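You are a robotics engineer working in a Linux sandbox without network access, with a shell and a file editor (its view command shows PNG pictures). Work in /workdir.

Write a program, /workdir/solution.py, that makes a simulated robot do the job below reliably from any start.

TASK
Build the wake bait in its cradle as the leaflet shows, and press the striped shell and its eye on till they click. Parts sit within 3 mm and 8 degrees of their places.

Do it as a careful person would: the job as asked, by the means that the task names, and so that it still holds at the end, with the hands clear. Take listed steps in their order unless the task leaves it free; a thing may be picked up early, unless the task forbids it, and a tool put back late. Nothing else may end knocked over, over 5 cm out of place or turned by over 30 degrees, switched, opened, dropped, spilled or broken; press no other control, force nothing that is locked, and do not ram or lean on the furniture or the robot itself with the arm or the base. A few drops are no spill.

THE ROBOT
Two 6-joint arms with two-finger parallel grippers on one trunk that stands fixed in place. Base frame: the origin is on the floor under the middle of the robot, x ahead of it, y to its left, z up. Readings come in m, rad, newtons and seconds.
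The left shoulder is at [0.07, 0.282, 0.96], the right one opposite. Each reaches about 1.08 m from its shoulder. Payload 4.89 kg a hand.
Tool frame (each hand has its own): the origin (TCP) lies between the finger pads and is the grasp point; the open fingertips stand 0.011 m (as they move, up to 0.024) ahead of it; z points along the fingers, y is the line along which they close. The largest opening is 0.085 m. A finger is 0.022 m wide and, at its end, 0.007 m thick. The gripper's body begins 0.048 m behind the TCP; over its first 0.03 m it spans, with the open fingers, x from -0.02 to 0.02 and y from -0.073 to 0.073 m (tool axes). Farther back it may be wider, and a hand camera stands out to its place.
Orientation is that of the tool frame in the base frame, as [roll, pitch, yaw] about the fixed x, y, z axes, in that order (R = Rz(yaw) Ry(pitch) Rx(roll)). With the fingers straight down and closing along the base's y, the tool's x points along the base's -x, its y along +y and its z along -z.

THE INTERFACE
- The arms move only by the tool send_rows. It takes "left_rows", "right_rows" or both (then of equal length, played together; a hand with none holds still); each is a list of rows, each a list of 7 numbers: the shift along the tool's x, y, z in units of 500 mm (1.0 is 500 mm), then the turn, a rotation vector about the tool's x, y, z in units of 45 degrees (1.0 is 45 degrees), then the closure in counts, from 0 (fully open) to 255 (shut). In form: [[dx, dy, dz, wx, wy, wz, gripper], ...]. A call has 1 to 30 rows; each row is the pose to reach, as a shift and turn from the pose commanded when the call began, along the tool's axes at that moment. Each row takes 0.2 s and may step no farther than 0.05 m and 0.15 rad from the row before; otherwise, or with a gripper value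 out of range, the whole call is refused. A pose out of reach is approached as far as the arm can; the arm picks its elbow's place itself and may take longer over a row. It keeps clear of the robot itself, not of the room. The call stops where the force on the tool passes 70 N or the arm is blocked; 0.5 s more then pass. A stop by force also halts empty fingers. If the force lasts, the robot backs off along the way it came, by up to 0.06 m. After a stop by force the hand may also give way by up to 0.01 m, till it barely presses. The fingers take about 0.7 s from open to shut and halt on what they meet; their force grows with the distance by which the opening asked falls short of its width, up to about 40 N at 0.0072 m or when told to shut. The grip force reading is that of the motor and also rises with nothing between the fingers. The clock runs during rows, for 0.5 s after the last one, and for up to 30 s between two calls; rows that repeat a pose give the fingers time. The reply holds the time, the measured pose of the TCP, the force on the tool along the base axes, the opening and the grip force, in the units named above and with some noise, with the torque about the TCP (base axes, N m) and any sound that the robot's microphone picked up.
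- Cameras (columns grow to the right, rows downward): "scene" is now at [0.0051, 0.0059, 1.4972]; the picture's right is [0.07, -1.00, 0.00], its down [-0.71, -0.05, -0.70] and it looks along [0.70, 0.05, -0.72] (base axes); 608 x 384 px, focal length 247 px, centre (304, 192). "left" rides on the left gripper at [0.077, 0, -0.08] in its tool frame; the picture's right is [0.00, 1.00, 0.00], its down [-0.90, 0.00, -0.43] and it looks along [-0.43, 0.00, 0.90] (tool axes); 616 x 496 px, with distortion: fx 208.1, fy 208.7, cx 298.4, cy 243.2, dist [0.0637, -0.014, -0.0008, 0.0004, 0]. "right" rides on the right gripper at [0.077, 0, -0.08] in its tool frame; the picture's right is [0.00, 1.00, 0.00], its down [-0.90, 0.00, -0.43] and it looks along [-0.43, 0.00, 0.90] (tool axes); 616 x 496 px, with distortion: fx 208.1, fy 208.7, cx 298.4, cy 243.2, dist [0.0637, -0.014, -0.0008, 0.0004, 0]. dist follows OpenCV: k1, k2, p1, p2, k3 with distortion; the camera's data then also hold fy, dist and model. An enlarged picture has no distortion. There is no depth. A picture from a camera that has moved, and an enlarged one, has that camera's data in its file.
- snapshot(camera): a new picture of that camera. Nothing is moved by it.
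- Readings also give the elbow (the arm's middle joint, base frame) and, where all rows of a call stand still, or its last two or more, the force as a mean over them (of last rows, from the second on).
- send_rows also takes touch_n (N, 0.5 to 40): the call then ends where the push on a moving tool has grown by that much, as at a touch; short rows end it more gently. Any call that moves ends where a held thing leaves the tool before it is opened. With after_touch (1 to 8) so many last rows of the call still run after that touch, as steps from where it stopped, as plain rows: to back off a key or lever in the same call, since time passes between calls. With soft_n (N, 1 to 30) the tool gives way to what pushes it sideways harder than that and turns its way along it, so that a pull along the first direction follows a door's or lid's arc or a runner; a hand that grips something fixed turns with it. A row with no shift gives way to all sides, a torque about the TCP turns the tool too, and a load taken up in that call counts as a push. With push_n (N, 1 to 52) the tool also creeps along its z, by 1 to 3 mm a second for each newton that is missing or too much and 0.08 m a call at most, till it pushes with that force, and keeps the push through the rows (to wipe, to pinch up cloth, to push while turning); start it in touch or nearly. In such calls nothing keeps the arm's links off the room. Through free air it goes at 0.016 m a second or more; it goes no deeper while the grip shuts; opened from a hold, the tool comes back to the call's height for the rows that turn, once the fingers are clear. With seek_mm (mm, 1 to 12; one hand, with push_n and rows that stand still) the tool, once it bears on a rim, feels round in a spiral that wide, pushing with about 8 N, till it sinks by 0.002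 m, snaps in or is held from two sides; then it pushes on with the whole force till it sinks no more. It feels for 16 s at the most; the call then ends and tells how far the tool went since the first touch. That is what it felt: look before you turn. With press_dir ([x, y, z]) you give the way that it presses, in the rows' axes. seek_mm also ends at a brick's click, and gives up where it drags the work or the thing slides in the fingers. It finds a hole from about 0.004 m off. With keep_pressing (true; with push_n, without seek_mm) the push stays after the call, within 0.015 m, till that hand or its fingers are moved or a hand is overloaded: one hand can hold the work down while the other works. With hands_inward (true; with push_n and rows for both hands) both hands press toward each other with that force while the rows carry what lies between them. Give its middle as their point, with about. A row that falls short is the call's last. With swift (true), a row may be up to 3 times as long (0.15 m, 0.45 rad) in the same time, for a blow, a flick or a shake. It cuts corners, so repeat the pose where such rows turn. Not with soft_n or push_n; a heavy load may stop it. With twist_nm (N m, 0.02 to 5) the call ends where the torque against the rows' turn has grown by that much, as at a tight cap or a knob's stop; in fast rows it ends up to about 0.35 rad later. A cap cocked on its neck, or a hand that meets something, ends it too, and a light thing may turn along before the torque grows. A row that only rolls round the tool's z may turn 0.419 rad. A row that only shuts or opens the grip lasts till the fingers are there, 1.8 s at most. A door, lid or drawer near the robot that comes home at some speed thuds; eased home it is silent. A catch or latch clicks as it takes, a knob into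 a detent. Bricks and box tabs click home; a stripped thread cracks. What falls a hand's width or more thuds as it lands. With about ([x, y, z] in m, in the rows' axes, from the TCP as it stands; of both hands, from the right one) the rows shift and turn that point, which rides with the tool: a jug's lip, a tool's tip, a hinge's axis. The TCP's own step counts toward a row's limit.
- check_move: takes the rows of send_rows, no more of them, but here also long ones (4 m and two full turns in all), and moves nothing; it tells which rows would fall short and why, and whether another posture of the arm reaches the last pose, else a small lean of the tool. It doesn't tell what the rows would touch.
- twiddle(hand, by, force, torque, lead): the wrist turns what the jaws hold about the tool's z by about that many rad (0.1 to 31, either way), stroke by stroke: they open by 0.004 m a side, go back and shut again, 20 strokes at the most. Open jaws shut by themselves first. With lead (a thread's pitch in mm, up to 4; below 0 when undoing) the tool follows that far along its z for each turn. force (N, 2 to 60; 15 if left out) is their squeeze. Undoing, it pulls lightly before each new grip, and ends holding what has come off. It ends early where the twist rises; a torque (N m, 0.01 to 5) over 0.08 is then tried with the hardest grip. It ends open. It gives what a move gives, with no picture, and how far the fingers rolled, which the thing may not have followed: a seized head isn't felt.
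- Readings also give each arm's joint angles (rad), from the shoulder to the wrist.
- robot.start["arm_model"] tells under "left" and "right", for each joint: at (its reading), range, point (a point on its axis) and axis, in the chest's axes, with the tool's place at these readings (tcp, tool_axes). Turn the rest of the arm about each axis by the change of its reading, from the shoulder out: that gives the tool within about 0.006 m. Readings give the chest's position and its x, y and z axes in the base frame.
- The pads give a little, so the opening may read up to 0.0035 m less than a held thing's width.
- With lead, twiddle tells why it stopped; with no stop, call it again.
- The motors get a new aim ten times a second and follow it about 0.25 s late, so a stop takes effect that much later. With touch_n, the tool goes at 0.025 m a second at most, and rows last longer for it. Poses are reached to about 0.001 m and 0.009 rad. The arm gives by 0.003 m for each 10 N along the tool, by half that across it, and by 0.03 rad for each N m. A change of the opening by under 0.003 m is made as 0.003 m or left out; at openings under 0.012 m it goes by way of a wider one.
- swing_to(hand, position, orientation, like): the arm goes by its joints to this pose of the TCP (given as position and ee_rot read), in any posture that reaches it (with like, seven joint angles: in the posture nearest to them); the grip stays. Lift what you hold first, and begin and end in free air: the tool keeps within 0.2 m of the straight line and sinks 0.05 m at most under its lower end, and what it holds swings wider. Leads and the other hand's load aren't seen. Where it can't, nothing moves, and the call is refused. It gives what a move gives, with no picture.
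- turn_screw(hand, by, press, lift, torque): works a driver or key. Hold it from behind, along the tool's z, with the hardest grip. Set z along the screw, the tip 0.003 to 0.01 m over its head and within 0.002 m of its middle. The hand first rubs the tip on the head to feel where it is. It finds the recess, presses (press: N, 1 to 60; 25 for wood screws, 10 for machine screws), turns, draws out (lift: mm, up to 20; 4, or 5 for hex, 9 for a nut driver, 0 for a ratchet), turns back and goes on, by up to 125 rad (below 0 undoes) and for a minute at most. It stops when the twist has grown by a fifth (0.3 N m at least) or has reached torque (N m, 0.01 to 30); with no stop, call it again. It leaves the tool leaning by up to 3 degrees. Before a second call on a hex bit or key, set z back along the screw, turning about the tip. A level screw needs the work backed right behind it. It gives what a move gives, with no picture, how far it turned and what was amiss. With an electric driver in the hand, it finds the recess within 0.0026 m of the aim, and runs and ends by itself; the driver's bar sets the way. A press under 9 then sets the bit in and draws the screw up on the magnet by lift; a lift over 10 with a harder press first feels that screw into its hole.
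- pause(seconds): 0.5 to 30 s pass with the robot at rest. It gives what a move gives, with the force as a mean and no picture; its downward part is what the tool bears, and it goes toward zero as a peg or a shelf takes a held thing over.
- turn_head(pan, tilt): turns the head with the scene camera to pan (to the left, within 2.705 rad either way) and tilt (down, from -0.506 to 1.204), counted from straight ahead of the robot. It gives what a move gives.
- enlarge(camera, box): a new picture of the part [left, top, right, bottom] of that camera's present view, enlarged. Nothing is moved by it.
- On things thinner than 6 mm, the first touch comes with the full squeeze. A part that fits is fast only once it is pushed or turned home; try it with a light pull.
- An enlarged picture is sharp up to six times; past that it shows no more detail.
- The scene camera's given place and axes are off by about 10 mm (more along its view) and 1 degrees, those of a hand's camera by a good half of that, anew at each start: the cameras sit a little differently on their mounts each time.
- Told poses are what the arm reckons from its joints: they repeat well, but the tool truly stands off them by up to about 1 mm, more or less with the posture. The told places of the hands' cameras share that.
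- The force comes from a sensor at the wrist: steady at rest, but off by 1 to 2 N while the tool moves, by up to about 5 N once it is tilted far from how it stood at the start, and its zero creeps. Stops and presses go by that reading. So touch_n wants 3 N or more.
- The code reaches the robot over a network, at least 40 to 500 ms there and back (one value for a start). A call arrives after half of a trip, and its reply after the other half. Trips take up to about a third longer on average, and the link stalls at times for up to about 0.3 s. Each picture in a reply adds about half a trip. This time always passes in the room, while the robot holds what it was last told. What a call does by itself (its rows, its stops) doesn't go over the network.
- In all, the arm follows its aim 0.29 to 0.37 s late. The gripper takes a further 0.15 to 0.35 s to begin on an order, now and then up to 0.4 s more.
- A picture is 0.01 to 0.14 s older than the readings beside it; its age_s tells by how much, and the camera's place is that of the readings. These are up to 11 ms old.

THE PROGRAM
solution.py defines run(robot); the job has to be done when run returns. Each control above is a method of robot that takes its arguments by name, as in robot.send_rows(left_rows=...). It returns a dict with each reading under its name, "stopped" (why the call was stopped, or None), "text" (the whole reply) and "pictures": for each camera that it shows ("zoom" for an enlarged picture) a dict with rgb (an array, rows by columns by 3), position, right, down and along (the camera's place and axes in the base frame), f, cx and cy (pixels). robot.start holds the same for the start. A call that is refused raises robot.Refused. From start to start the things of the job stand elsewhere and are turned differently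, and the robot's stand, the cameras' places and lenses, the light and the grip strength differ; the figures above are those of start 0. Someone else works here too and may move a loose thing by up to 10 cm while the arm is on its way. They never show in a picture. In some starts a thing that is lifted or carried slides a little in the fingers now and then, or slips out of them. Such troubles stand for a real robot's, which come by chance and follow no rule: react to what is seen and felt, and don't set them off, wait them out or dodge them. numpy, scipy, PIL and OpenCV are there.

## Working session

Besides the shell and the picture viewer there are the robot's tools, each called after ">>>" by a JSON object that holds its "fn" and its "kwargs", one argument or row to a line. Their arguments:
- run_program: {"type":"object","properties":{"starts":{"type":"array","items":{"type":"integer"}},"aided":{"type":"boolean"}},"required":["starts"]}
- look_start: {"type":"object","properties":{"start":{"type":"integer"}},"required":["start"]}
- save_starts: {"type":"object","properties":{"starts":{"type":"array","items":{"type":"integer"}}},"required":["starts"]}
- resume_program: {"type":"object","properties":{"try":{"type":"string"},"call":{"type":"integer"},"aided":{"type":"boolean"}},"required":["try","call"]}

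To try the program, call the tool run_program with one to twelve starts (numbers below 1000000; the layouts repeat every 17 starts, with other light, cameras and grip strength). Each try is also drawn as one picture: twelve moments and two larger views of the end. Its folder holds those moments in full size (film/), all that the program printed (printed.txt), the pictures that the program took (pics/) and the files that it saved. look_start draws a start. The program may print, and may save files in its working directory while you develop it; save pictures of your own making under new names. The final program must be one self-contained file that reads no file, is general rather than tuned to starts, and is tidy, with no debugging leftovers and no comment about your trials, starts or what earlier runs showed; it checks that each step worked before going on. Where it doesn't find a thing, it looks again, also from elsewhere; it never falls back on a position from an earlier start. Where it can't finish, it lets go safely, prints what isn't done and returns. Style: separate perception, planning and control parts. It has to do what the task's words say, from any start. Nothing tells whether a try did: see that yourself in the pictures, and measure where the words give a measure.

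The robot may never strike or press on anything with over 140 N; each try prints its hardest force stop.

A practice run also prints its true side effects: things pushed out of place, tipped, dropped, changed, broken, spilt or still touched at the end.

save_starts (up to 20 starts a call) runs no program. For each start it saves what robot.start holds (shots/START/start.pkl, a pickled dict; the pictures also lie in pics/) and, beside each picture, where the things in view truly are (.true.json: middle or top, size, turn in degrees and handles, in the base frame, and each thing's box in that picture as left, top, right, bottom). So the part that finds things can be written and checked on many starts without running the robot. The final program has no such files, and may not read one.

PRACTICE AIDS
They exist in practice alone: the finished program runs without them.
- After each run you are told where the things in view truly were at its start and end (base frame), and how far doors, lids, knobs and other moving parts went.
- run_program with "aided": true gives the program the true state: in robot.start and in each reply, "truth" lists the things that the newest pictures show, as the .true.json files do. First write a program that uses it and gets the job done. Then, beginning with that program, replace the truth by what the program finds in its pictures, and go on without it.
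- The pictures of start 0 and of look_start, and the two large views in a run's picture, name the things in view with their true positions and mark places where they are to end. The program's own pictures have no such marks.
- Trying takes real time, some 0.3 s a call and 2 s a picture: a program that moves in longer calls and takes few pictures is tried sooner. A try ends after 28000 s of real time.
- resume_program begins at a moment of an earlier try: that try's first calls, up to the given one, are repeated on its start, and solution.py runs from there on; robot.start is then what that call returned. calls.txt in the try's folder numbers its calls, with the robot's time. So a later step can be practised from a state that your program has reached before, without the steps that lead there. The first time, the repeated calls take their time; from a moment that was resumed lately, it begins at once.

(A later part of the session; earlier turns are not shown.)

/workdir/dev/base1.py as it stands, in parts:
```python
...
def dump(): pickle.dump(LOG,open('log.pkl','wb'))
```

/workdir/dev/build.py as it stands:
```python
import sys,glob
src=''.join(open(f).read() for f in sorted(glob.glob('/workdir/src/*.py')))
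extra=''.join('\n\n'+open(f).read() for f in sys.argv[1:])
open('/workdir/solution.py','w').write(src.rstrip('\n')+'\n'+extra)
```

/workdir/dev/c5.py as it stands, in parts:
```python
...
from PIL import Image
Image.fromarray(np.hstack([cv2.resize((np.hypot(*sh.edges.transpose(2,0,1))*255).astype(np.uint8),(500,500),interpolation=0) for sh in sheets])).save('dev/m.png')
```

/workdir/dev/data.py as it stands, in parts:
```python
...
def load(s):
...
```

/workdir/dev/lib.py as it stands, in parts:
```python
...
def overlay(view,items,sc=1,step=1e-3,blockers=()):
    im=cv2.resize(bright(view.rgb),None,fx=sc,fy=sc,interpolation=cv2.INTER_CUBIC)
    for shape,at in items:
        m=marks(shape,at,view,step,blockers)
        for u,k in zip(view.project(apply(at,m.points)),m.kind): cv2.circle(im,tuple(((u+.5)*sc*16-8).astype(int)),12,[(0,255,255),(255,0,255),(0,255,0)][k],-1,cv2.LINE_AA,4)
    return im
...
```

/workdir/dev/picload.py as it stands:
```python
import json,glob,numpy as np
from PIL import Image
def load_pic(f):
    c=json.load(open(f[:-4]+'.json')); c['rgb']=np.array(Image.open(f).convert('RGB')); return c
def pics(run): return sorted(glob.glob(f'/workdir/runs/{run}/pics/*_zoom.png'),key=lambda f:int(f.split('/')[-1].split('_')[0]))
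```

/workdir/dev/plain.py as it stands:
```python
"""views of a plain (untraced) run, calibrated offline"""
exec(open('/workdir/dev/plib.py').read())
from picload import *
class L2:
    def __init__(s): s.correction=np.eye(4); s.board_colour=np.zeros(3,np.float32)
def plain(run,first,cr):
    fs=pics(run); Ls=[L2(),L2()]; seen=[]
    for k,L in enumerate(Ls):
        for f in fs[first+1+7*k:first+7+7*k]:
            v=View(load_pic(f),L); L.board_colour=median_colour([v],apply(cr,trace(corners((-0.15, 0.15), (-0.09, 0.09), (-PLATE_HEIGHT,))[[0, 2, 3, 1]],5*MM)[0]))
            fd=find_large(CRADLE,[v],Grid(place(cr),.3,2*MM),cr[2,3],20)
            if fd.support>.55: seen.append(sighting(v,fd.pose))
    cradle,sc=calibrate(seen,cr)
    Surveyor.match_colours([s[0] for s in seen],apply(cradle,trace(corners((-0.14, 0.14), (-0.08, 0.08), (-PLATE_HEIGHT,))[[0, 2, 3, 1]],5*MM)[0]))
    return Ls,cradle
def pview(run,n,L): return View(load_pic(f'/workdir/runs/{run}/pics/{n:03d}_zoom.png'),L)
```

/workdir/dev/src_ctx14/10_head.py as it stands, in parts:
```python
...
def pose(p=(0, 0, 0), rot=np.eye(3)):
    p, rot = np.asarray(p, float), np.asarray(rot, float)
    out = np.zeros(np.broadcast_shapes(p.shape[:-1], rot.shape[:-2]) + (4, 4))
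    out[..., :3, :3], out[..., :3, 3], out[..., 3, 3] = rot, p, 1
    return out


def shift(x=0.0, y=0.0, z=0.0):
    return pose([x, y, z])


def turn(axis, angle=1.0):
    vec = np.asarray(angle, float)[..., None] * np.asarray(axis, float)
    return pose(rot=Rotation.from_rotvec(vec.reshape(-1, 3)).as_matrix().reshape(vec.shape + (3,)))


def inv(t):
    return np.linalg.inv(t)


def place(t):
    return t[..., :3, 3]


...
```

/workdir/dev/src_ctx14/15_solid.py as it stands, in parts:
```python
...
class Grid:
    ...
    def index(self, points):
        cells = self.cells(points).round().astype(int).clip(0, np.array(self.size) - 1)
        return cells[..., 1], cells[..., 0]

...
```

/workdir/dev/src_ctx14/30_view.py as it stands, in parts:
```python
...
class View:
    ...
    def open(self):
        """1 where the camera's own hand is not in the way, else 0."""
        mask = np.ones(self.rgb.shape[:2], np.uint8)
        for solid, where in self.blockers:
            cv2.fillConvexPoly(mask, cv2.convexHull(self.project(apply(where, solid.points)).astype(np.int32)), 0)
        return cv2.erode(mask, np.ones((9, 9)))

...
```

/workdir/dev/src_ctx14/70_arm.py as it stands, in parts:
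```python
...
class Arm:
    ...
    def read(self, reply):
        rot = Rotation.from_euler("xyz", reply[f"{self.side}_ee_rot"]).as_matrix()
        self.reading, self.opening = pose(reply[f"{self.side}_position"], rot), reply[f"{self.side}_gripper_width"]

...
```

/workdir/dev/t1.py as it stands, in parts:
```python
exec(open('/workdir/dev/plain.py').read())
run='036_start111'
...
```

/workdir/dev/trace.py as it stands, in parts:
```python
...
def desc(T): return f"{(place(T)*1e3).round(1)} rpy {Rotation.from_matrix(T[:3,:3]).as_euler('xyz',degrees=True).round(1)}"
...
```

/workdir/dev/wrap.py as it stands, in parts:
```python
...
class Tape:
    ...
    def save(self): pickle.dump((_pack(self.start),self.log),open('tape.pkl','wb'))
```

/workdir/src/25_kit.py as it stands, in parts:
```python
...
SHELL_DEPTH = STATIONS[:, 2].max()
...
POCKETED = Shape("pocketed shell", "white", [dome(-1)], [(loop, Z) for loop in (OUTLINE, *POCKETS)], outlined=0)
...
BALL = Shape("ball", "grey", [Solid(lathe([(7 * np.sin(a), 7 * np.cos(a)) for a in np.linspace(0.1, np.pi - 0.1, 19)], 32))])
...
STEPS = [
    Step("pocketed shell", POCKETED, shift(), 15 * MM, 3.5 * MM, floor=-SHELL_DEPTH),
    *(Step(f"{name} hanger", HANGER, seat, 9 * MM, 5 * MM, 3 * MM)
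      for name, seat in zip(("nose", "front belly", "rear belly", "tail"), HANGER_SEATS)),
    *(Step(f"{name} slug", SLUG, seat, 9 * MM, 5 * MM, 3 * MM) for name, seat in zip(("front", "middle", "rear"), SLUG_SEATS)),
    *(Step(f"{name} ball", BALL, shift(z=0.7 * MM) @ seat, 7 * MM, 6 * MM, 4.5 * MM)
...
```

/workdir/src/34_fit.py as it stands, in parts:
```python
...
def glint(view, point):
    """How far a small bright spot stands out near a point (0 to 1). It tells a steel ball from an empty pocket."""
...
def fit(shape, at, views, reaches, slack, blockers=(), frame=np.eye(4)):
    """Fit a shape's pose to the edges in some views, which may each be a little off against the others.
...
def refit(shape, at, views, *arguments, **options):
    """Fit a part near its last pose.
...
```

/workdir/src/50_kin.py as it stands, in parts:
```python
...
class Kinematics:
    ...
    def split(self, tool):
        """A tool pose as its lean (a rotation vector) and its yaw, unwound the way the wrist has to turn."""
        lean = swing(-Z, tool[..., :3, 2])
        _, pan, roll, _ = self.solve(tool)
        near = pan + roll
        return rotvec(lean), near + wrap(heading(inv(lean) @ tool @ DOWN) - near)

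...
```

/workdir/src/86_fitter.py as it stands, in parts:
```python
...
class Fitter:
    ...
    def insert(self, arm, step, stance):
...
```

>>> {"fn": "run_program", "kwargs": {
  "starts": [308,315,306,307,309,310]
}}

```text
start 308: the program ran to its end; ended at 1115 s after 478 calls; force stops 0; side effects: none; picture: runs/041_start308/film.png
truly, at the start (base frame, m): lure cradle middle [0.786, 0.025, 0.764], turned -90.0 degrees; pocketed lure shell middle [0.925, 0.17, 0.758], turned 63.0 degrees; ballast slug middle [0.696, 0.179, 0.758], turned -89.0 degrees; rattle ball middle [0.721, 0.205, 0.767], turned -90.0 degrees; ballast slug middle [0.751, 0.303, 0.758], turned -15.0 degrees; rattle ball middle [0.771, 0.205, 0.767], turned -90.0 degrees; ballast slug middle [0.845, 0.295, 0.758], turned 40.0 degrees; rattle ball middle [0.821, 0.205, 0.767], turned -90.0 degrees; hook hanger middle [0.856, -0.211, 0.762], turned -42.0 degrees; hook hanger middle [0.872, -0.118, 0.758], turned 124.0 degrees; hook hanger middle [0.689, -0.028, 0.758], turned 29.0 degrees; diving lip middle [0.78, -0.22, 0.768], turned -90.0 degrees; striped lure shell middle [0.948, -0.12, 0.758], turned 83.0 degrees; lure eye middle [0.758, -0.196, 0.756], turned 110.0 degrees; teal t-shirt middle [0.826, 0.464, 0.779], its own corners (two of the hem, then the upper outer ends) [[0.821, 0.383, 0.746], [0.803, 0.459, 0.745], [0.924, 0.48, 0.745], [0.753, 0.403, 0.747]], the middle of its top edge [0.879, 0.555, 0.746], 17% lying open; shallow basket middle [0.836, 0.455, 0.78], turned 0.0 degrees
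truly, at the end (base frame, m): lure cradle middle [0.786, 0.025, 0.764], turned -90.0 degrees; pocketed lure shell middle [0.786, 0.025, 0.774], turned -89.0 degrees; ballast slug middle [0.777, 0.023, 0.782], turned 154.0 degrees; rattle ball middle [0.795, 0.06, 0.783], turned 132.0 degrees; ballast slug middle [0.776, 0.047, 0.782], turned 148.0 degrees; rattle ball middle [0.795, 0.036, 0.783], turned -109.0 degrees; ballast slug middle [0.777, -0.001, 0.782], turned -136.0 degrees; rattle ball middle [0.795, 0.012, 0.783], turned 39.0 degrees; hook hanger middle [0.77, -0.027, 0.782], turned 180.0 degrees; hook hanger middle [0.783, 0.115, 0.782], turned 92.0 degrees; hook hanger middle [0.764, 0.071, 0.782], turned 179.0 degrees; hook hanger middle [0.787, -0.065, 0.782], turned -88.0 degrees; diving lip middle [0.754, 0.088, 0.782], turned -90.0 degrees; striped lure shell middle [0.785, 0.025, 0.791], turned -89.0 degrees; lure eye middle [0.791, 0.089, 0.801], turned -114.0 degrees
The wake bait is built; the striped shell and the eye have clicked.

start 315: the program ran to its end; ended at 1012 s after 531 calls; force stops 0; side effects: none; picture: runs/041_start315/film.png
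truly, at the start (base frame, m): lure cradle middle [0.786, 0.075, 0.764], turned -90.0 degrees; pocketed lure shell middle [0.933, 0.229, 0.758], turned -59.0 degrees; ballast slug middle [0.702, 0.03, 0.758], turned 171.0 degrees; rattle ball middle [0.721, 0.255, 0.767], turned -90.0 degrees; ballast slug middle [0.685, 0.323, 0.758], turned 154.0 degrees; rattle ball middle [0.771, 0.255, 0.767], turned -90.0 degrees; ballast slug middle [0.861, 0.368, 0.745], turned 177.0 degrees; rattle ball middle [0.821, 0.255, 0.767], turned -90.0 degrees; hook hanger middle [0.844, -0.137, 0.758], turned -69.0 degrees; hook hanger middle [0.882, 0.029, 0.758], turned 133.0 degrees; hook hanger middle [0.884, -0.047, 0.758], turned 131.0 degrees; hook hanger middle [0.685, 0.115, 0.758], turned 74.0 degrees; diving lip middle [0.78, -0.17, 0.768], turned -90.0 degrees; striped lure shell middle [0.941, -0.035, 0.758], turned -92.0 degrees; lure eye middle [0.886, -0.135, 0.756], turned 101.0 degrees; teal t-shirt middle [0.826, 0.514, 0.779], its own corners (two of the hem, then the upper outer ends) [[0.821, 0.434, 0.746], [0.803, 0.509, 0.745], [0.924, 0.531, 0.745], [0.753, 0.454, 0.747]], the middle of its top edge [0.879, 0.606, 0.746], 17% lying open
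truly, at the end (base frame, m): lure cradle middle [0.786, 0.075, 0.764], turned -90.0 degrees; pocketed lure shell middle [0.786, 0.074, 0.774], turned -89.0 degrees; ballast slug middle [0.777, 0.072, 0.782], turned -132.0 degrees; rattle ball middle [0.796, 0.061, 0.783], turned -172.0 degrees; ballast slug middle [0.777, 0.096, 0.782], turned -92.0 degrees; rattle ball middle [0.795, 0.109, 0.783], turned 149.0 degrees; ballast slug middle [0.778, 0.048, 0.782], turned -64.0 degrees; rattle ball middle [0.796, 0.085, 0.783], turned 54.0 degrees; hook hanger middle [0.784, 0.165, 0.782], turned 91.0 degrees; hook hanger middle [0.787, -0.015, 0.782], turned -89.0 degrees; diving lip middle [0.755, 0.137, 0.782], turned -91.0 degrees; striped lure shell middle [0.786, 0.074, 0.791], turned -89.0 degrees; lure eye middle [0.792, 0.139, 0.801], turned 116.0 degrees
The wake bait is built; the striped shell and the eye have clicked.

start 306: the program ran to its end; ended at 1057 s after 531 calls; force stops 0; side effects: none; picture: runs/041_start306/film.png
truly, at the start (base frame, m): lure cradle middle [0.71, -0.05, 0.764], turned 1.0 degrees; pocketed lure shell middle [0.891, 0.155, 0.758], turned -88.0 degrees; ballast slug middle [0.742, 0.315, 0.749], turned 104.0 degrees; rattle ball middle [0.671, 0.205, 0.767], turned -90.0 degrees; ballast slug middle [0.693, 0.328, 0.745], turned 179.0 degrees; rattle ball middle [0.721, 0.205, 0.767], turned -90.0 degrees; ballast slug middle [0.749, 0.242, 0.758], turned -22.0 degrees; rattle ball middle [0.771, 0.205, 0.767], turned -90.0 degrees; hook hanger middle [0.906, -0.192, 0.758], turned -56.0 degrees; hook hanger middle [0.887, -0.049, 0.758], turned -87.0 degrees; hook hanger middle [0.97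, 0.09, 0.75], turned -122.0 degrees; hook hanger middle [0.654, -0.17, 0.758], turned -47.0 degrees; diving lip middle [0.73, -0.22, 0.768], turned -90.0 degrees; striped lure shell middle [0.726, 0.094, 0.758], turned -17.0 degrees; lure eye middle [0.86, -0.222, 0.756], turned -131.0 degrees; teal t-shirt middle [0.776, 0.464, 0.779], its own corners (two of the hem, then the upper outer ends) [[0.771, 0.383, 0.746], [0.753, 0.459, 0.745], [0.874, 0.48, 0.745], [0.703, 0.403, 0.747]], the middle of its top edge [0.829, 0.555, 0.746], 17% lying open
truly, at the end (base frame, m): lure cradle middle [0.71, -0.05, 0.764], turned 1.0 degrees; pocketed lure shell middle [0.711, -0.05, 0.774], turned 2.0 degrees; ballast slug middle [0.714, -0.059, 0.782], turned -123.0 degrees; rattle ball middle [0.676, -0.042, 0.783], turned -116.0 degrees; ballast slug middle [0.737, -0.058, 0.782], turned -10.0 degrees; rattle ball middle [0.724, -0.04, 0.783], turned -174.0 degrees; ballast slug middle [0.689, -0.06, 0.782], turned 97.0 degrees; rattle ball middle [0.7, -0.041, 0.783], turned 156.0 degrees; hook hanger middle [0.763, -0.065, 0.782], turned -87.0 degrees; hook hanger middle [0.621, -0.054, 0.782], turned -178.0 degrees; hook hanger middle [0.801, -0.048, 0.782], turned 1.0 degrees; hook hanger middle [0.666, -0.073, 0.782], turned -88.0 degrees; diving lip middle [0.649, -0.085, 0.782], turned 0.0 degrees; striped lure shell middle [0.711, -0.051, 0.791], turned 2.0 degrees; lure eye middle [0.647, -0.047, 0.801], turned 114.0 degrees
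Setback: the striped shell is not where it was.
The wake bait is built; the striped shell and the eye have clicked.

start 307: the program ran to its end; ended at 1466 s after 689 calls; force stops 0; side effects: none; picture: runs/041_start307/film.png
truly, at the start (base frame, m): lure cradle middle [0.736, 0.025, 0.764], turned -90.0 degrees; pocketed lure shell middle [0.891, 0.155, 0.758], turned -88.0 degrees; ballast slug middle [0.682, 0.314, 0.749], turned 82.0 degrees; rattle ball middle [0.671, 0.205, 0.767], turned -90.0 degrees; ballast slug middle [0.645, -0.021, 0.758], turned 158.0 degrees; rattle ball middle [0.721, 0.205, 0.767], turned -90.0 degrees; ballast slug middle [0.669, 0.239, 0.758], turned -146.0 degrees; rattle ball middle [0.771, 0.205, 0.767], turned -90.0 degrees; hook hanger middle [0.885, -0.222, 0.758], turned 86.0 degrees; hook hanger middle [0.819, -0.038, 0.758], turned 95.0 degrees; hook hanger middle [0.832, 0.052, 0.758], turned 130.0 degrees; hook hanger middle [0.635, -0.213, 0.758], turned 25.0 degrees; diving lip middle [0.73, -0.22, 0.768], turned -90.0 degrees; striped lure shell middle [0.891, -0.085, 0.758], turned -92.0 degrees; lure eye middle [0.778, -0.183, 0.756], turned 37.0 degrees; folded teal t-shirt middle [0.782, -0.402, 0.792], turned -90.0 degrees
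truly, at the end (base frame, m): lure cradle middle [0.736, 0.025, 0.764], turned -90.0 degrees; pocketed lure shell middle [0.736, 0.024, 0.774], turned -89.0 degrees; ballast slug middle [0.728, 0.022, 0.782], turned 81.0 degrees; rattle ball middle [0.745, 0.059, 0.783], turned 162.0 degrees; ballast slug middle [0.729, -0.002, 0.782], turned -88.0 degrees; rattle ball middle [0.746, 0.035, 0.783], turned 166.0 degrees; ballast slug middle [0.728, 0.046, 0.782], turned -105.0 degrees; rattle ball middle [0.746, 0.011, 0.783], turned -105.0 degrees; hook hanger middle [0.715, 0.07, 0.782], turned -179.0 degrees; hook hanger middle [0.734, 0.114, 0.782], turned 92.0 degrees; hook hanger middle [0.721, -0.028, 0.782], turned -179.0 degrees; hook hanger middle [0.738, -0.066, 0.782], turned -88.0 degrees; diving lip middle [0.705, 0.087, 0.782], turned -90.0 degrees; striped lure shell middle [0.736, 0.024, 0.791], turned -89.0 degrees; lure eye middle [0.741, 0.088, 0.801], turned 133.0 degrees
Setback: no hand gets at the ball.
Setback: no hand gets at the ball.
The wake bait is built; the striped shell and the eye have clicked.

start 309: the program ran to its end; ended at 1072 s after 506 calls; force stops 0; side effects: none; picture: runs/041_start309/film.png
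truly, at the start (base frame, m): lure cradle middle [0.717, 0.052, 0.764], turned 90.0 degrees; pocketed lure shell middle [0.885, 0.127, 0.758], turned 94.0 degrees; ballast slug middle [0.775, 0.314, 0.749], turned 60.0 degrees; rattle ball middle [0.671, 0.205, 0.767], turned -90.0 degrees; ballast slug middle [0.612, 0.227, 0.746], turned -93.0 degrees; rattle ball middle [0.721, 0.205, 0.767], turned -90.0 degrees; ballast slug middle [0.631, 0.272, 0.758], turned -75.0 degrees; rattle ball middle [0.771, 0.205, 0.767], turned -90.0 degrees; hook hanger middle [0.597, 0.049, 0.745], turned 148.0 degrees; hook hanger middle [0.948, 0.021, 0.758], turned 106.0 degrees; hook hanger middle [0.801, -0.125, 0.754], turned 90.0 degrees; hook hanger middle [0.836, -0.266, 0.745], turned 14.0 degrees; diving lip middle [0.73, -0.22, 0.768], turned -90.0 degrees; striped lure shell middle [0.867, -0.122, 0.758], turned -94.0 degrees; lure eye middle [0.727, -0.247, 0.756], turned 22.0 degrees; teal t-shirt middle [0.776, 0.464, 0.779], its own corners (two of the hem, then the upper outer ends) [[0.771, 0.383, 0.746], [0.753, 0.459, 0.745], [0.874, 0.48, 0.745], [0.703, 0.403, 0.747]], the middle of its top edge [0.829, 0.555, 0.746], 17% lying open
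truly, at the end (base frame, m): lure cradle middle [0.717, 0.052, 0.764], turned 91.0 degrees; pocketed lure shell middle [0.717, 0.053, 0.774], turned 92.0 degrees; ballast slug middle [0.726, 0.055, 0.782], turned 62.0 degrees; rattle ball middle [0.707, 0.066, 0.783], turned 172.0 degrees; ballast slug middle [0.725, 0.079, 0.782], turned 56.0 degrees; rattle ball middle [0.708, 0.042, 0.783], turned -75.0 degrees; ballast slug middle [0.726, 0.031, 0.782], turned -6.0 degrees; rattle ball middle [0.708, 0.018, 0.783], turned 56.0 degrees; hook hanger middle [0.739, 0.008, 0.782], turned 2.0 degrees; hook hanger middle [0.72, -0.037, 0.782], turned -87.0 degrees; hook hanger middle [0.732, 0.105, 0.782], turned 2.0 degrees; hook hanger middle [0.715, 0.142, 0.782], turned 92.0 degrees; diving lip middle [0.75, -0.01, 0.782], turned 90.0 degrees; striped lure shell middle [0.717, 0.053, 0.791], turned 91.0 degrees; lure eye middle [0.712, -0.012, 0.801], turned -48.0 degrees
The wake bait is built; the striped shell and the eye have clicked.

start 310: the program ran to its end; ended at 1436 s after 619 calls; force stops 0; side effects: none; picture: runs/041_start310/film.png
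truly, at the start (base frame, m): lure cradle middle [0.786, 0.075, 0.764], turned -90.0 degrees; pocketed lure shell middle [0.941, 0.205, 0.758], turned -88.0 degrees; ballast slug middle [0.755, 0.347, 0.758], turned -132.0 degrees; rattle ball middle [0.721, 0.255, 0.767], turned -90.0 degrees; ballast slug middle [0.692, 0.095, 0.758], turned 157.0 degrees; rattle ball middle [0.771, 0.255, 0.767], turned -90.0 degrees; ballast slug middle [0.692, 0.295, 0.758], turned -14.0 degrees; rattle ball middle [0.821, 0.255, 0.767], turned -90.0 degrees; hook hanger middle [0.726, -0.129, 0.758], turned 2.0 degrees; hook hanger middle [0.83, -0.079, 0.762], turned -49.0 degrees; hook hanger middle [0.715, -0.17, 0.761], turned 138.0 degrees; diving lip middle [0.78, -0.17, 0.768], turned -90.0 degrees; striped lure shell middle [0.958, -0.095, 0.758], turned 106.0 degrees; lure eye middle [0.873, -0.139, 0.756], turned -104.0 degrees; folded teal t-shirt middle [0.832, -0.352, 0.792], turned -90.0 degrees
truly, at the end (base frame, m): lure cradle middle [0.786, 0.075, 0.764], turned -90.0 degrees; pocketed lure shell middle [0.786, 0.075, 0.774], turned -89.0 degrees; ballast slug middle [0.777, 0.073, 0.782], turned -147.0 degrees; rattle ball middle [0.796, 0.061, 0.783], turned 89.0 degrees; ballast slug middle [0.777, 0.048, 0.782], turned -171.0 degrees; rattle ball middle [0.795, 0.085, 0.783], turned 139.0 degrees; ballast slug middle [0.776, 0.096, 0.782], turned 34.0 degrees; rattle ball middle [0.795, 0.109, 0.783], turned -133.0 degrees; hook hanger middle [0.784, 0.165, 0.782], turned 92.0 degrees; hook hanger middle [0.787, -0.015, 0.782], turned -89.0 degrees; hook hanger middle [0.771, 0.023, 0.782], turned -178.0 degrees; diving lip middle [0.754, 0.138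, 0.782], turned -90.0 degrees; striped lure shell middle [0.785, 0.075, 0.791], turned -89.0 degrees; lure eye middle [0.791, 0.139, 0.801], turned 124.0 degrees
The wake bait is built; the striped shell and the eye have clicked.
```

```bash
cd /workdir; ls runs | tail -7; cat dev/endview.py; ls runs/041_start315 runs/041_start315/film; python3 dev/build.py; md5sum solution.py; cp solution.py dev/solution_041.py
```

```text
040_start129
041_start306
041_start307
041_start308
041_start309
041_start310
041_start315
"""montage: for each run the last pictures that show the whole lure (x y heading given per run)"""
import sys,glob,json,numpy as np,cv2
from PIL import Image
rows=[]
for spec in sys.argv[2:]:
    run,x,y,h=spec.split(','); x,y,h=float(x),float(y),np.radians(float(h))
    R=np.array([[np.cos(h),-np.sin(h),0],[np.sin(h),np.cos(h),0],[0,0,1]])
    tiles=[]
    for f in sorted(glob.glob(f'runs/{run}/pics/*_zoom.json'),key=lambda f:int(f.split('/')[-1].split('_')[0])):
        c=json.load(open(f)); A=np.array([c['right'],c['down'],c['along']]); o=np.array(c['position'])
        im=np.array(Image.open(f[:-5]+'.png').convert('RGB'))
        gx,gy=np.meshgrid(np.arange(-0.125,0.125,0.0004),np.arange(0.045,-0.06,-0.0004))
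        P=np.stack([gx,gy,0*gx],-1)@R.T+[x,y,0.782]
        L=(P-o)@A.T; u=c['f']*L[...,0]/L[...,2]+c['cx']; v=c['f']*L[...,1]/L[...,2]+c['cy']
        ins=((u>0)&(u<im.shape[1])&(v>0)&(v<im.shape[0])&(L[...,2]>0)).mean()
        if ins>0.7 and 0.15<np.linalg.norm(o-[x,y,0.782])<0.235 :
            t=cv2.remap(im,u.astype('f4'),v.astype('f4'),cv2.INTER_LINEAR)
            cv2.putText(t,run+' '+f.split('/')[-1][:3],(4,16),0,0.5,(255,255,0),1); tiles.append(t)
    tiles=tiles[-4:]
    tiles=[tiles[0],tiles[1]] if len(tiles)>1 else tiles*2
    rows.append(np.hstack(tiles))
Image.fromarray(np.vstack(rows)).save(sys.argv[1])
runs/041_start315:
calls.txt
film
film.png
pics
printed.txt
solution.py

runs/041_start315/film:
00_0s.png
01_40s.png
02_65s.png
03_111s.png
04_186s.png
05_235s.png
06_330s.png
07_411s.png
08_574s.png
09_792s.png
10_881s.png
11_1012s.png
25137b8679c0836140c0446da104bbd9  solution.py
```

```bash
cd /workdir; python3 dev/endview.py dev/end.png 041_start315,0.786,0.075,-90 041_start310,0.786,0.075,-90; ls -la dev/end.png
```

```text
-rw-r--r-- 1 agent agent 694142 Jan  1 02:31 dev/end.png
```

View /workdir/dev/end.png

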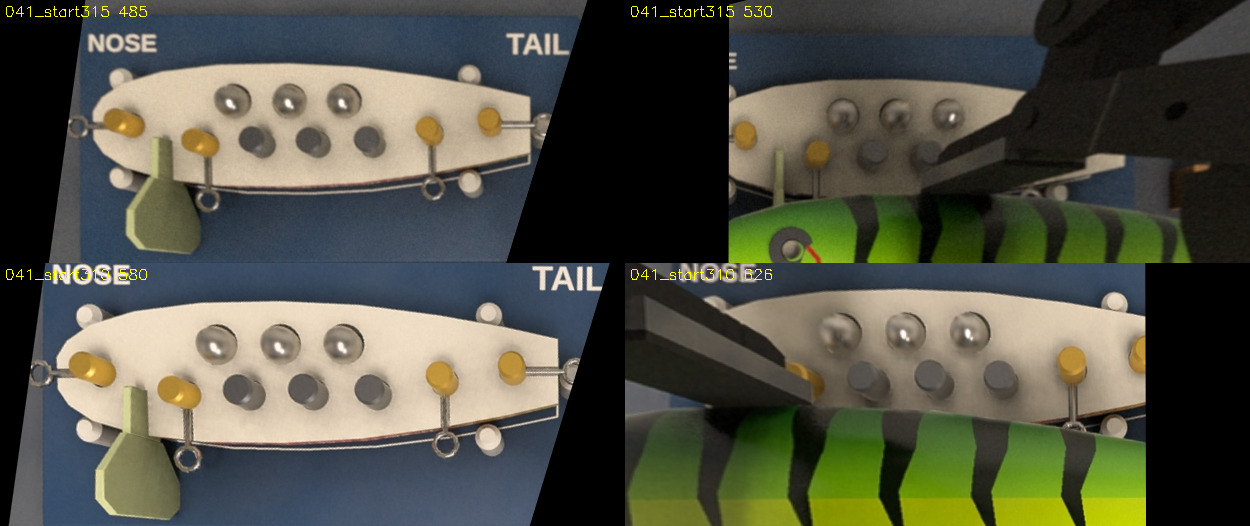

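View /workdir/runs/041_start307/film.png

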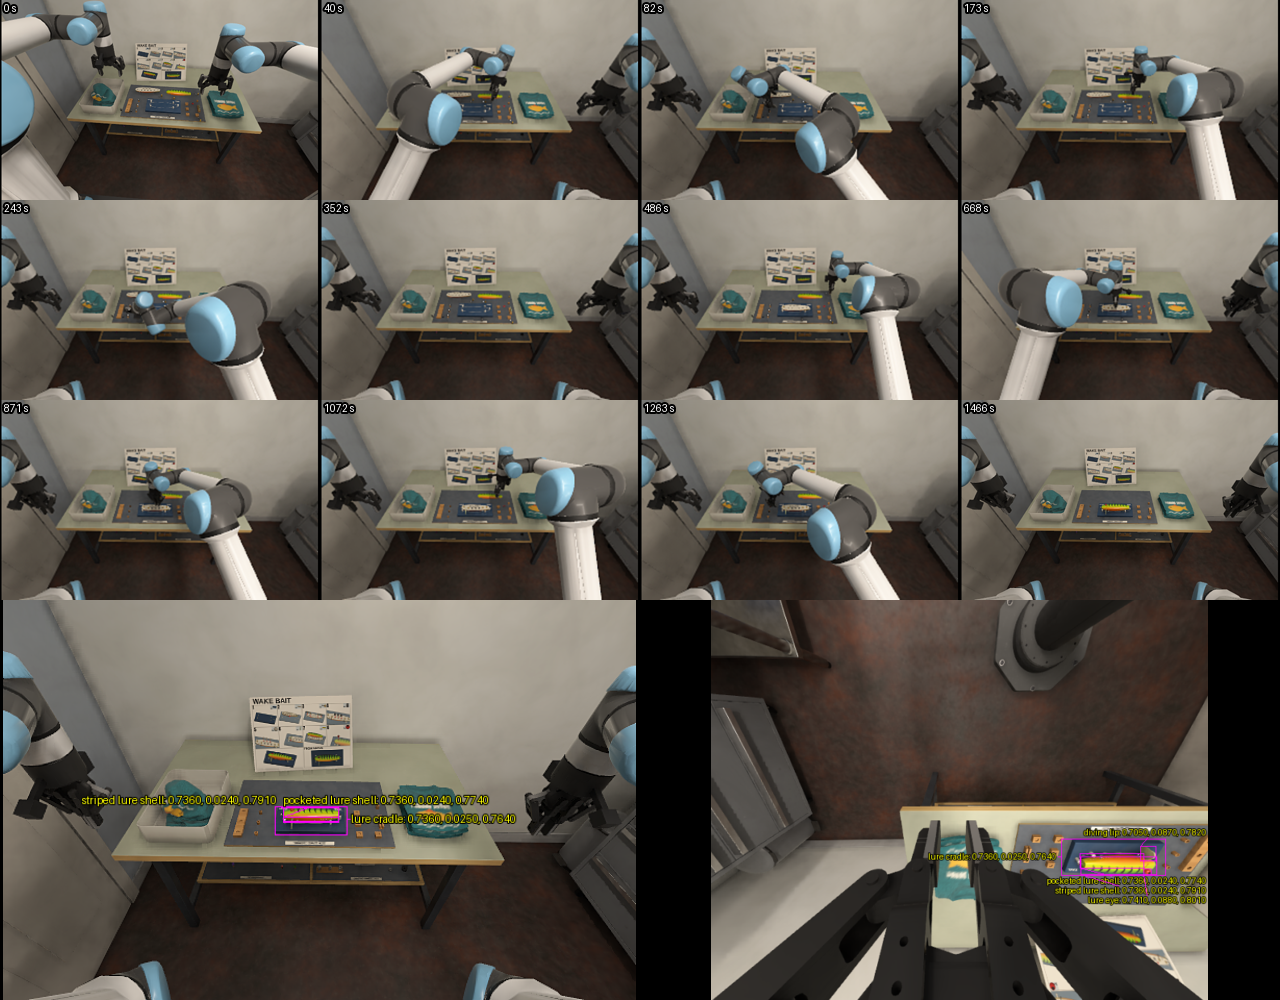

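```bash
cd /workdir; head -5 runs/041_start307/calls.txt | cut -c1-200; python3 - <<'E'
import sys; sys.path.insert(0,'dev')
from picload import *
for f in pics('041_start307'):
    c=json.load(open(f[:-4]+'.json')); o=np.array(c['position']); a=np.array(c['along'])
    A=np.array([c['right'],c['down'],c['along']]); ray=A.T@np.array([(308-c['cx'])/c['f'],(248-c['cy'])/c['f'],1]); p=o+ray*(0.765-o[2])/ray[2]
    print(f.split('/')[-1][:3],(p[:2]*1e3).round().astype(int),'%.0f'%(616/c['f']*np.linalg.norm(p-o)*1e3),end=' | ')
E
```

```text
1 2.6 s send_rows
2 5.5 s send_rows
3 6.9 s turn_head
4 7.1 s enlarge
5 12.2 s send_rows
005 [657  -6] 1058 | 008 [725  31] 510 | 010 [734  27] 333 | 012 [732  27] 304 | 015 [732  28] 309 | 018 [732  30] 332 | 020 [732  30] 309 | 024 [731  23] 329 | 029 [737  24] 532 | 032 [741  23] 339 | 034 [740  23] 308 | 037 [740  25] 311 | 039 [739  22] 337 | 042 [740  24] 311 | 047 [740  26] 320 | 049 [732  32] 849 | 053 [938 318] 478 | 056 [792 321] 480 | 058 [650 322] 481 | 061 [650 175] 479 | 063 [793 174] 479 | 065 [942 167] 457 | 068 [940  21] 449 | 070 [792  26] 479 | 073 [646  29] 481 | 075 [ 648 -116] 480 | 077 [ 792 -118] 479 | 080 [ 940 -121] 459 | 084 [ 937 -276] 486 | 086 [ 792 -273] 486 | 088 [ 649 -274] 485 | 091 [823 -53] 115 | 093 [819 -50] 115 | 095 [819 -56] 114 | 098 [ 781 -184] 115 | 100 [ 777 -181] 115 | 104 [ 779 -187] 114 | 106 [ 886 -235] 116 | 109 [ 882 -232] 115 | 111 [ 882 -237] 116 | 113 [842  39] 112 | 116 [837  45] 111 | 118 [837  37] 108 | 120 [772 202] 118 | 123 [773 201] 116 | 125 [774 205] 117 | 127 [720 203] 116 | 129 [723 202] 116 | 132 [722 203] 115 | 134 [ 625 -219] 113 | 136 [ 622 -218] 118 | 138 [ 623 -220] 116 | 141 [ 730 -220] 121 | 143 [ 733 -222] 122 | 145 [ 732 -217] 122 | 149 [668 242] 116 | 151 [664 247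] 108 | 153 [663 238] 111 | 156 [681 316] 110 | 158 [674 321] 104 | 160 [673 308] 105 | 162 [667 208] 121 | 164 [667 208] 116 | 167 [668 209] 118 | 170 [ 653 -206] 117 | 172 [ 647 -202] 111 | 174 [ 648 -210] 113 | 177 [643  66] 115 | 179 [638  70] 111 | 181 [638  60] 112 | 185 [673 211] 112 | 187 [667 218] 105 | 189 [667 205] 107 | 191 [638  25] 113 | 193 [633  29] 107 | 196 [633  19] 110 | 198 [775 211] 113 | 200 [769 217] 106 | 202 [770 205] 109 | 204 [646 -20] 113 | 206 [640 -14] 107 | 209 [642 -25] 109 | 212 [896 161] 221 | 217 [897 135] 299 | 220 [802 -11] 353 | 221 [740  24] 265 | 228 [742  21] 246 | 233 [820 -46] 66 | 238 [836 -61] 78 | 240 [760  84] 87 | 241 [746  96] 126 | 251 [744  96] 82 | 254 [ 885 -238] 68 | 260 [ 885 -213] 81 | 262 [698  69] 89 | 263 [717  70] 126 | 270 [717  71] 84 | 276 [846  33] 65 | 281 [831  47] 78 | 285 [711 -32] 86 | 287 [730 -30] 121 | 297 [729 -32] 82 | 300 [ 636 -217] 66 | 306 [ 615 -228] 78 | 309 [734 -34] 86 | 310 [733 -52] 122 | 320 [732 -51] 81 | 324 [668 227] 68 | 329 [664 251] 81 | 331 [709  58] 88 | 332 [723  45] 122 | 339 [723  45] 84 | 343 [681 298] 62 | 348 [679 319] 74 | 350 [723  43] 87 | 351 [724  24] 122 | 359 [724  25] 82 | 363 [639 -15] 66 | 368 [657 -22] 78 | 370 [724  17] 86 | 371 [724   1] 122 | 378 [724   1] 82 | 383 [779 203] 71 | 388 [758 193] 82 | 395 [851  37] 110 | 398 [845  43] 111 | 400 [847  34] 113 | 403 [723 211] 71 | 408 [733 188] 82 | 410 [724  28] 87 | 411 [743  29] 124 | 418 [743  29] 82 | 423 [671 209] 72 | 428 [691 193] 85 | 430 [730  39] 89 | 431 [746  52] 124 | 437 [746  52] 83 | 443 [846  40] 68 | 448 [839  18] 80 | 451 [715  21] 92 | 452 [735  12] 128 | 463 [736  14] 85 | 467 [ 735 -217] 79 | 472 [ 765 -218] 91 | 474 [739  90] 93 | 475 [718  90] 128 | 482 [718  89] 87 | 486 [736  24] 272 | 488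 [744  14] 273 | 490 [745  32] 278 | 492 [744  34] 129 | 494 [756  24] 130 | 496 [755  45] 131 | 500 [938 306] 480 | 502 [797 309] 480 | 504 [653 309] 478 | 506 [652 163] 480 | 508 [795 162] 481 | 511 [946 168] 450 | 513 [943  19] 455 | 515 [791  21] 479 | 517 [649  22] 480 | 519 [ 646 -123] 480 | 521 [ 790 -124] 481 | 523 [ 941 -124] 446 | 527 [ 936 -274] 487 | 529 [ 793 -272] 485 | 531 [ 649 -274] 486 | 533 [643   8] 114 | 536 [639  12] 113 | 538 [638   3] 112 | 540 [643 -16] 113 | 542 [638 -11] 112 | 544 [639 -21] 112 | 546 [643  65] 113 | 548 [638  69] 110 | 550 [638  59] 111 | 552 [643  20] 113 | 554 [638  25] 111 | 556 [638  15] 111 | 559 [783 -73] 121 | 561 [785 -76] 122 | 563 [785 -71] 121 | 565 [732  20] 144 | 567 [753  -1] 148 | 569 [754  41] 147 | 571 [643   8] 113 | 573 [638  12] 112 | 575 [639   3] 112 | 577 [709  97] 128 | 579 [717  87] 129 | 581 [717 106] 130 | 583 [744  33] 131 | 585 [754  23] 133 | 587 [754  43] 132 | 591 [938 307] 480 | 593 [797 308] 479 | 595 [653 308] 480 | 597 [652 162] 479 | 599 [795 163] 480 | 601 [946 167] 449 | 603 [943  19] 453 | 605 [792  22] 479 | 607 [647  22] 481 | 609 [ 647 -123] 480 | 611 [ 792 -124] 480 | 613 [ 942 -124] 447 | 617 [ 935 -275] 487 | 619 [ 794 -272] 484 | 621 [ 649 -274] 486 | 624 [ 815 -220] 111 | 626 [ 809 -214] 110 | 629 [ 810 -224] 108 | 631 [642 -10] 113 | 633 [637  -5] 113 | 635 [636 -14] 110 | 637 [643  34] 113 | 639 [638  41] 111 | 641 [637  29] 109 | 644 [728 204] 112 | 646 [721 209] 109 | 648 [721 197] 110 | 650 [782 128] 123 | 653 [786 123] 125 | 655 [786 132] 123 | 657 [746 117] 123 | 659 [750 113] 122 | 661 [750 121] 123 | 663 [704  73] 131 | 665 [715  62] 134 | 667 [715  84] 133 | 669 [757 -62] 121 | 671 [760 -66] 122 | 673 [760 -60] 121 | 675 [744  34] 130 | 677 [754  23] 132 | 679 [755  43]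 131 | 681 [734  22] 278 | 683 [741  13] 281 | 685 [743  32] 279 | 690 [893 -94] 197 | 695 [891 -74] 265 | 697 [797  63] 358 | 698 [731  34] 282 | 704 [736  34] 254 | 721 [ 783 -188] 65 | 726 [ 762 -172] 78 | 729 [726  51] 96 | 730 [733  68] 146 | 731 [733  70] 90 | 738 [732  68] 90 | 
```

```bash
cd /workdir; cat > dev/c2.py <<'E'
exec(open('/workdir/dev/plain.py').read())
run='041_start307'
Ls,cr=plain(run,1,pose([.736,.025,.765])@turn(Z,-np.pi/2)); print(desc(cr))
pickle.dump((Ls,cr),open('dev/c307.pkl','wb'))
lure=cr@shift(z=SHELL_DEPTH); ims=[]
for ns in ((486,488,490),(492,494,496),(583,585,587),(675,677,679),(681,683,685)):
    best=None
    for L in Ls:
        V=[pview(run,n,L) for n in ns]; f=fit(POCKETED,lure,V,(3,2,1,.6),(3,3,3,3,3,5))
        if best is None or f.support>best[0].support: best=f,V
    f,V=best; print(ns,Ls.index(V[0].lens),'%.2f'%f.support,desc(inv(lure)@f.pose))
    for st in STEPS[8:11]:
        at=f.pose@st.seat; bl=[(s,f.pose@o.seat) for o in STEPS[:12] if o is not st for s in o.shape.solids]
        g=refit(BALL,at,V,(2,1,.6),(1.5,1.5,2,3,3,5),bl,f.pose); print('   ',st.name,'%.2f'%g.support,desc(inv(at)@g.pose),[round(float(glint(v,place(g.pose))),2) for v in V])
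    if ns[0] in (486,492): ims.append(np.hstack([overlay(v,[]) for v in V]))
Image.fromarray(np.vstack(ims)).save('dev/m.png')
E
python3 dev/c2.py
```

```text
[737.   24.4 765.7] rpy [  0.    0.  -90.1]
(486, 488, 490) 1 0.80 [-0.3 -0.8  1.3] rpy [ 2.9 -0.   0. ]
    middle ball 0.89 [ 0.   0.2 -2.1] rpy [-0.1  0.  -0.1] [1.0, 1.0, 1.0]
    front ball 0.96 [ 0.3  0.  -1.9] rpy [ 0. -0.  0.] [1.0, 1.0, 1.0]
    rear ball 0.90 [ 0.2 -0.4 -1.6] rpy [-0.1  0.  -0. ] [1.0, 1.0, 1.0]
(492, 494, 496) 1 0.80 [-0.2 -0.8  0.9] rpy [ 2.2 -0.1 -0. ]
    middle ball 0.83 [ 0.1  0.  -1.7] rpy [0. 0. 0.] [1.0, 1.0, 1.0]
    front ball 0.60 [-0.  -0.1 -0.9] rpy [ 0.  -0.1 -0.2] [1.0, 1.0, 1.0]
    rear ball 0.87 [ 0.3 -0.4 -1.3] rpy [-0.1 -0.  -0.3] [1.0, 1.0, 1.0]
(583, 585, 587) 1 0.78 [-0.6 -0.9  0.8] rpy [ 2.2 -0.   0.1]
    middle ball 0.82 [ 0.3  0.1 -2.1] rpy [ 0.   0.  -0.1] [1.0, 1.0, 1.0]
    front ball 0.57 [-0.2 -0.  -0.7] rpy [ 0.  -0.1  0.2] [1.0, 1.0, 1.0]
    rear ball 0.91 [ 0.5 -0.4 -1.5] rpy [-0.  -0.1 -0.1] [1.0, 1.0, 1.0]
(675, 677, 679) 1 0.78 [-0.6 -0.9  1. ] rpy [ 2.1 -0.   0.1]
    middle ball 0.85 [ 0.2  0.  -1.8] rpy [ 0.   0.1 -0.1] [1.0, 1.0, 1.0]
    front ball 0.80 [ 0.4 -0.1 -1.7] rpy [ 0.1 -0.1 -0. ] [1.0, 1.0, 1.0]
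    rear ball 0.86 [ 0.3 -0.4 -1.3] rpy [ 0.1 -0.1  0.3] [1.0, 1.0, 1.0]
(681, 683, 685) 1 0.77 [-0.4 -0.9  1.1] rpy [ 2.9 -0.   0.1]
    middle ball 0.83 [-0.   0.3 -2.1] rpy [-0.1  0.  -0.1] [1.0, 1.0, 1.0]
    front ball 0.67 [-0.3  0.4 -1.2] rpy [-0.  0.  0.] [1.0, 1.0, 1.0]
    rear ball 0.91 [ 0.3 -0.3 -1.5] rpy [-0.1  0.   0.1] [1.0, 1.0, 1.0]
```

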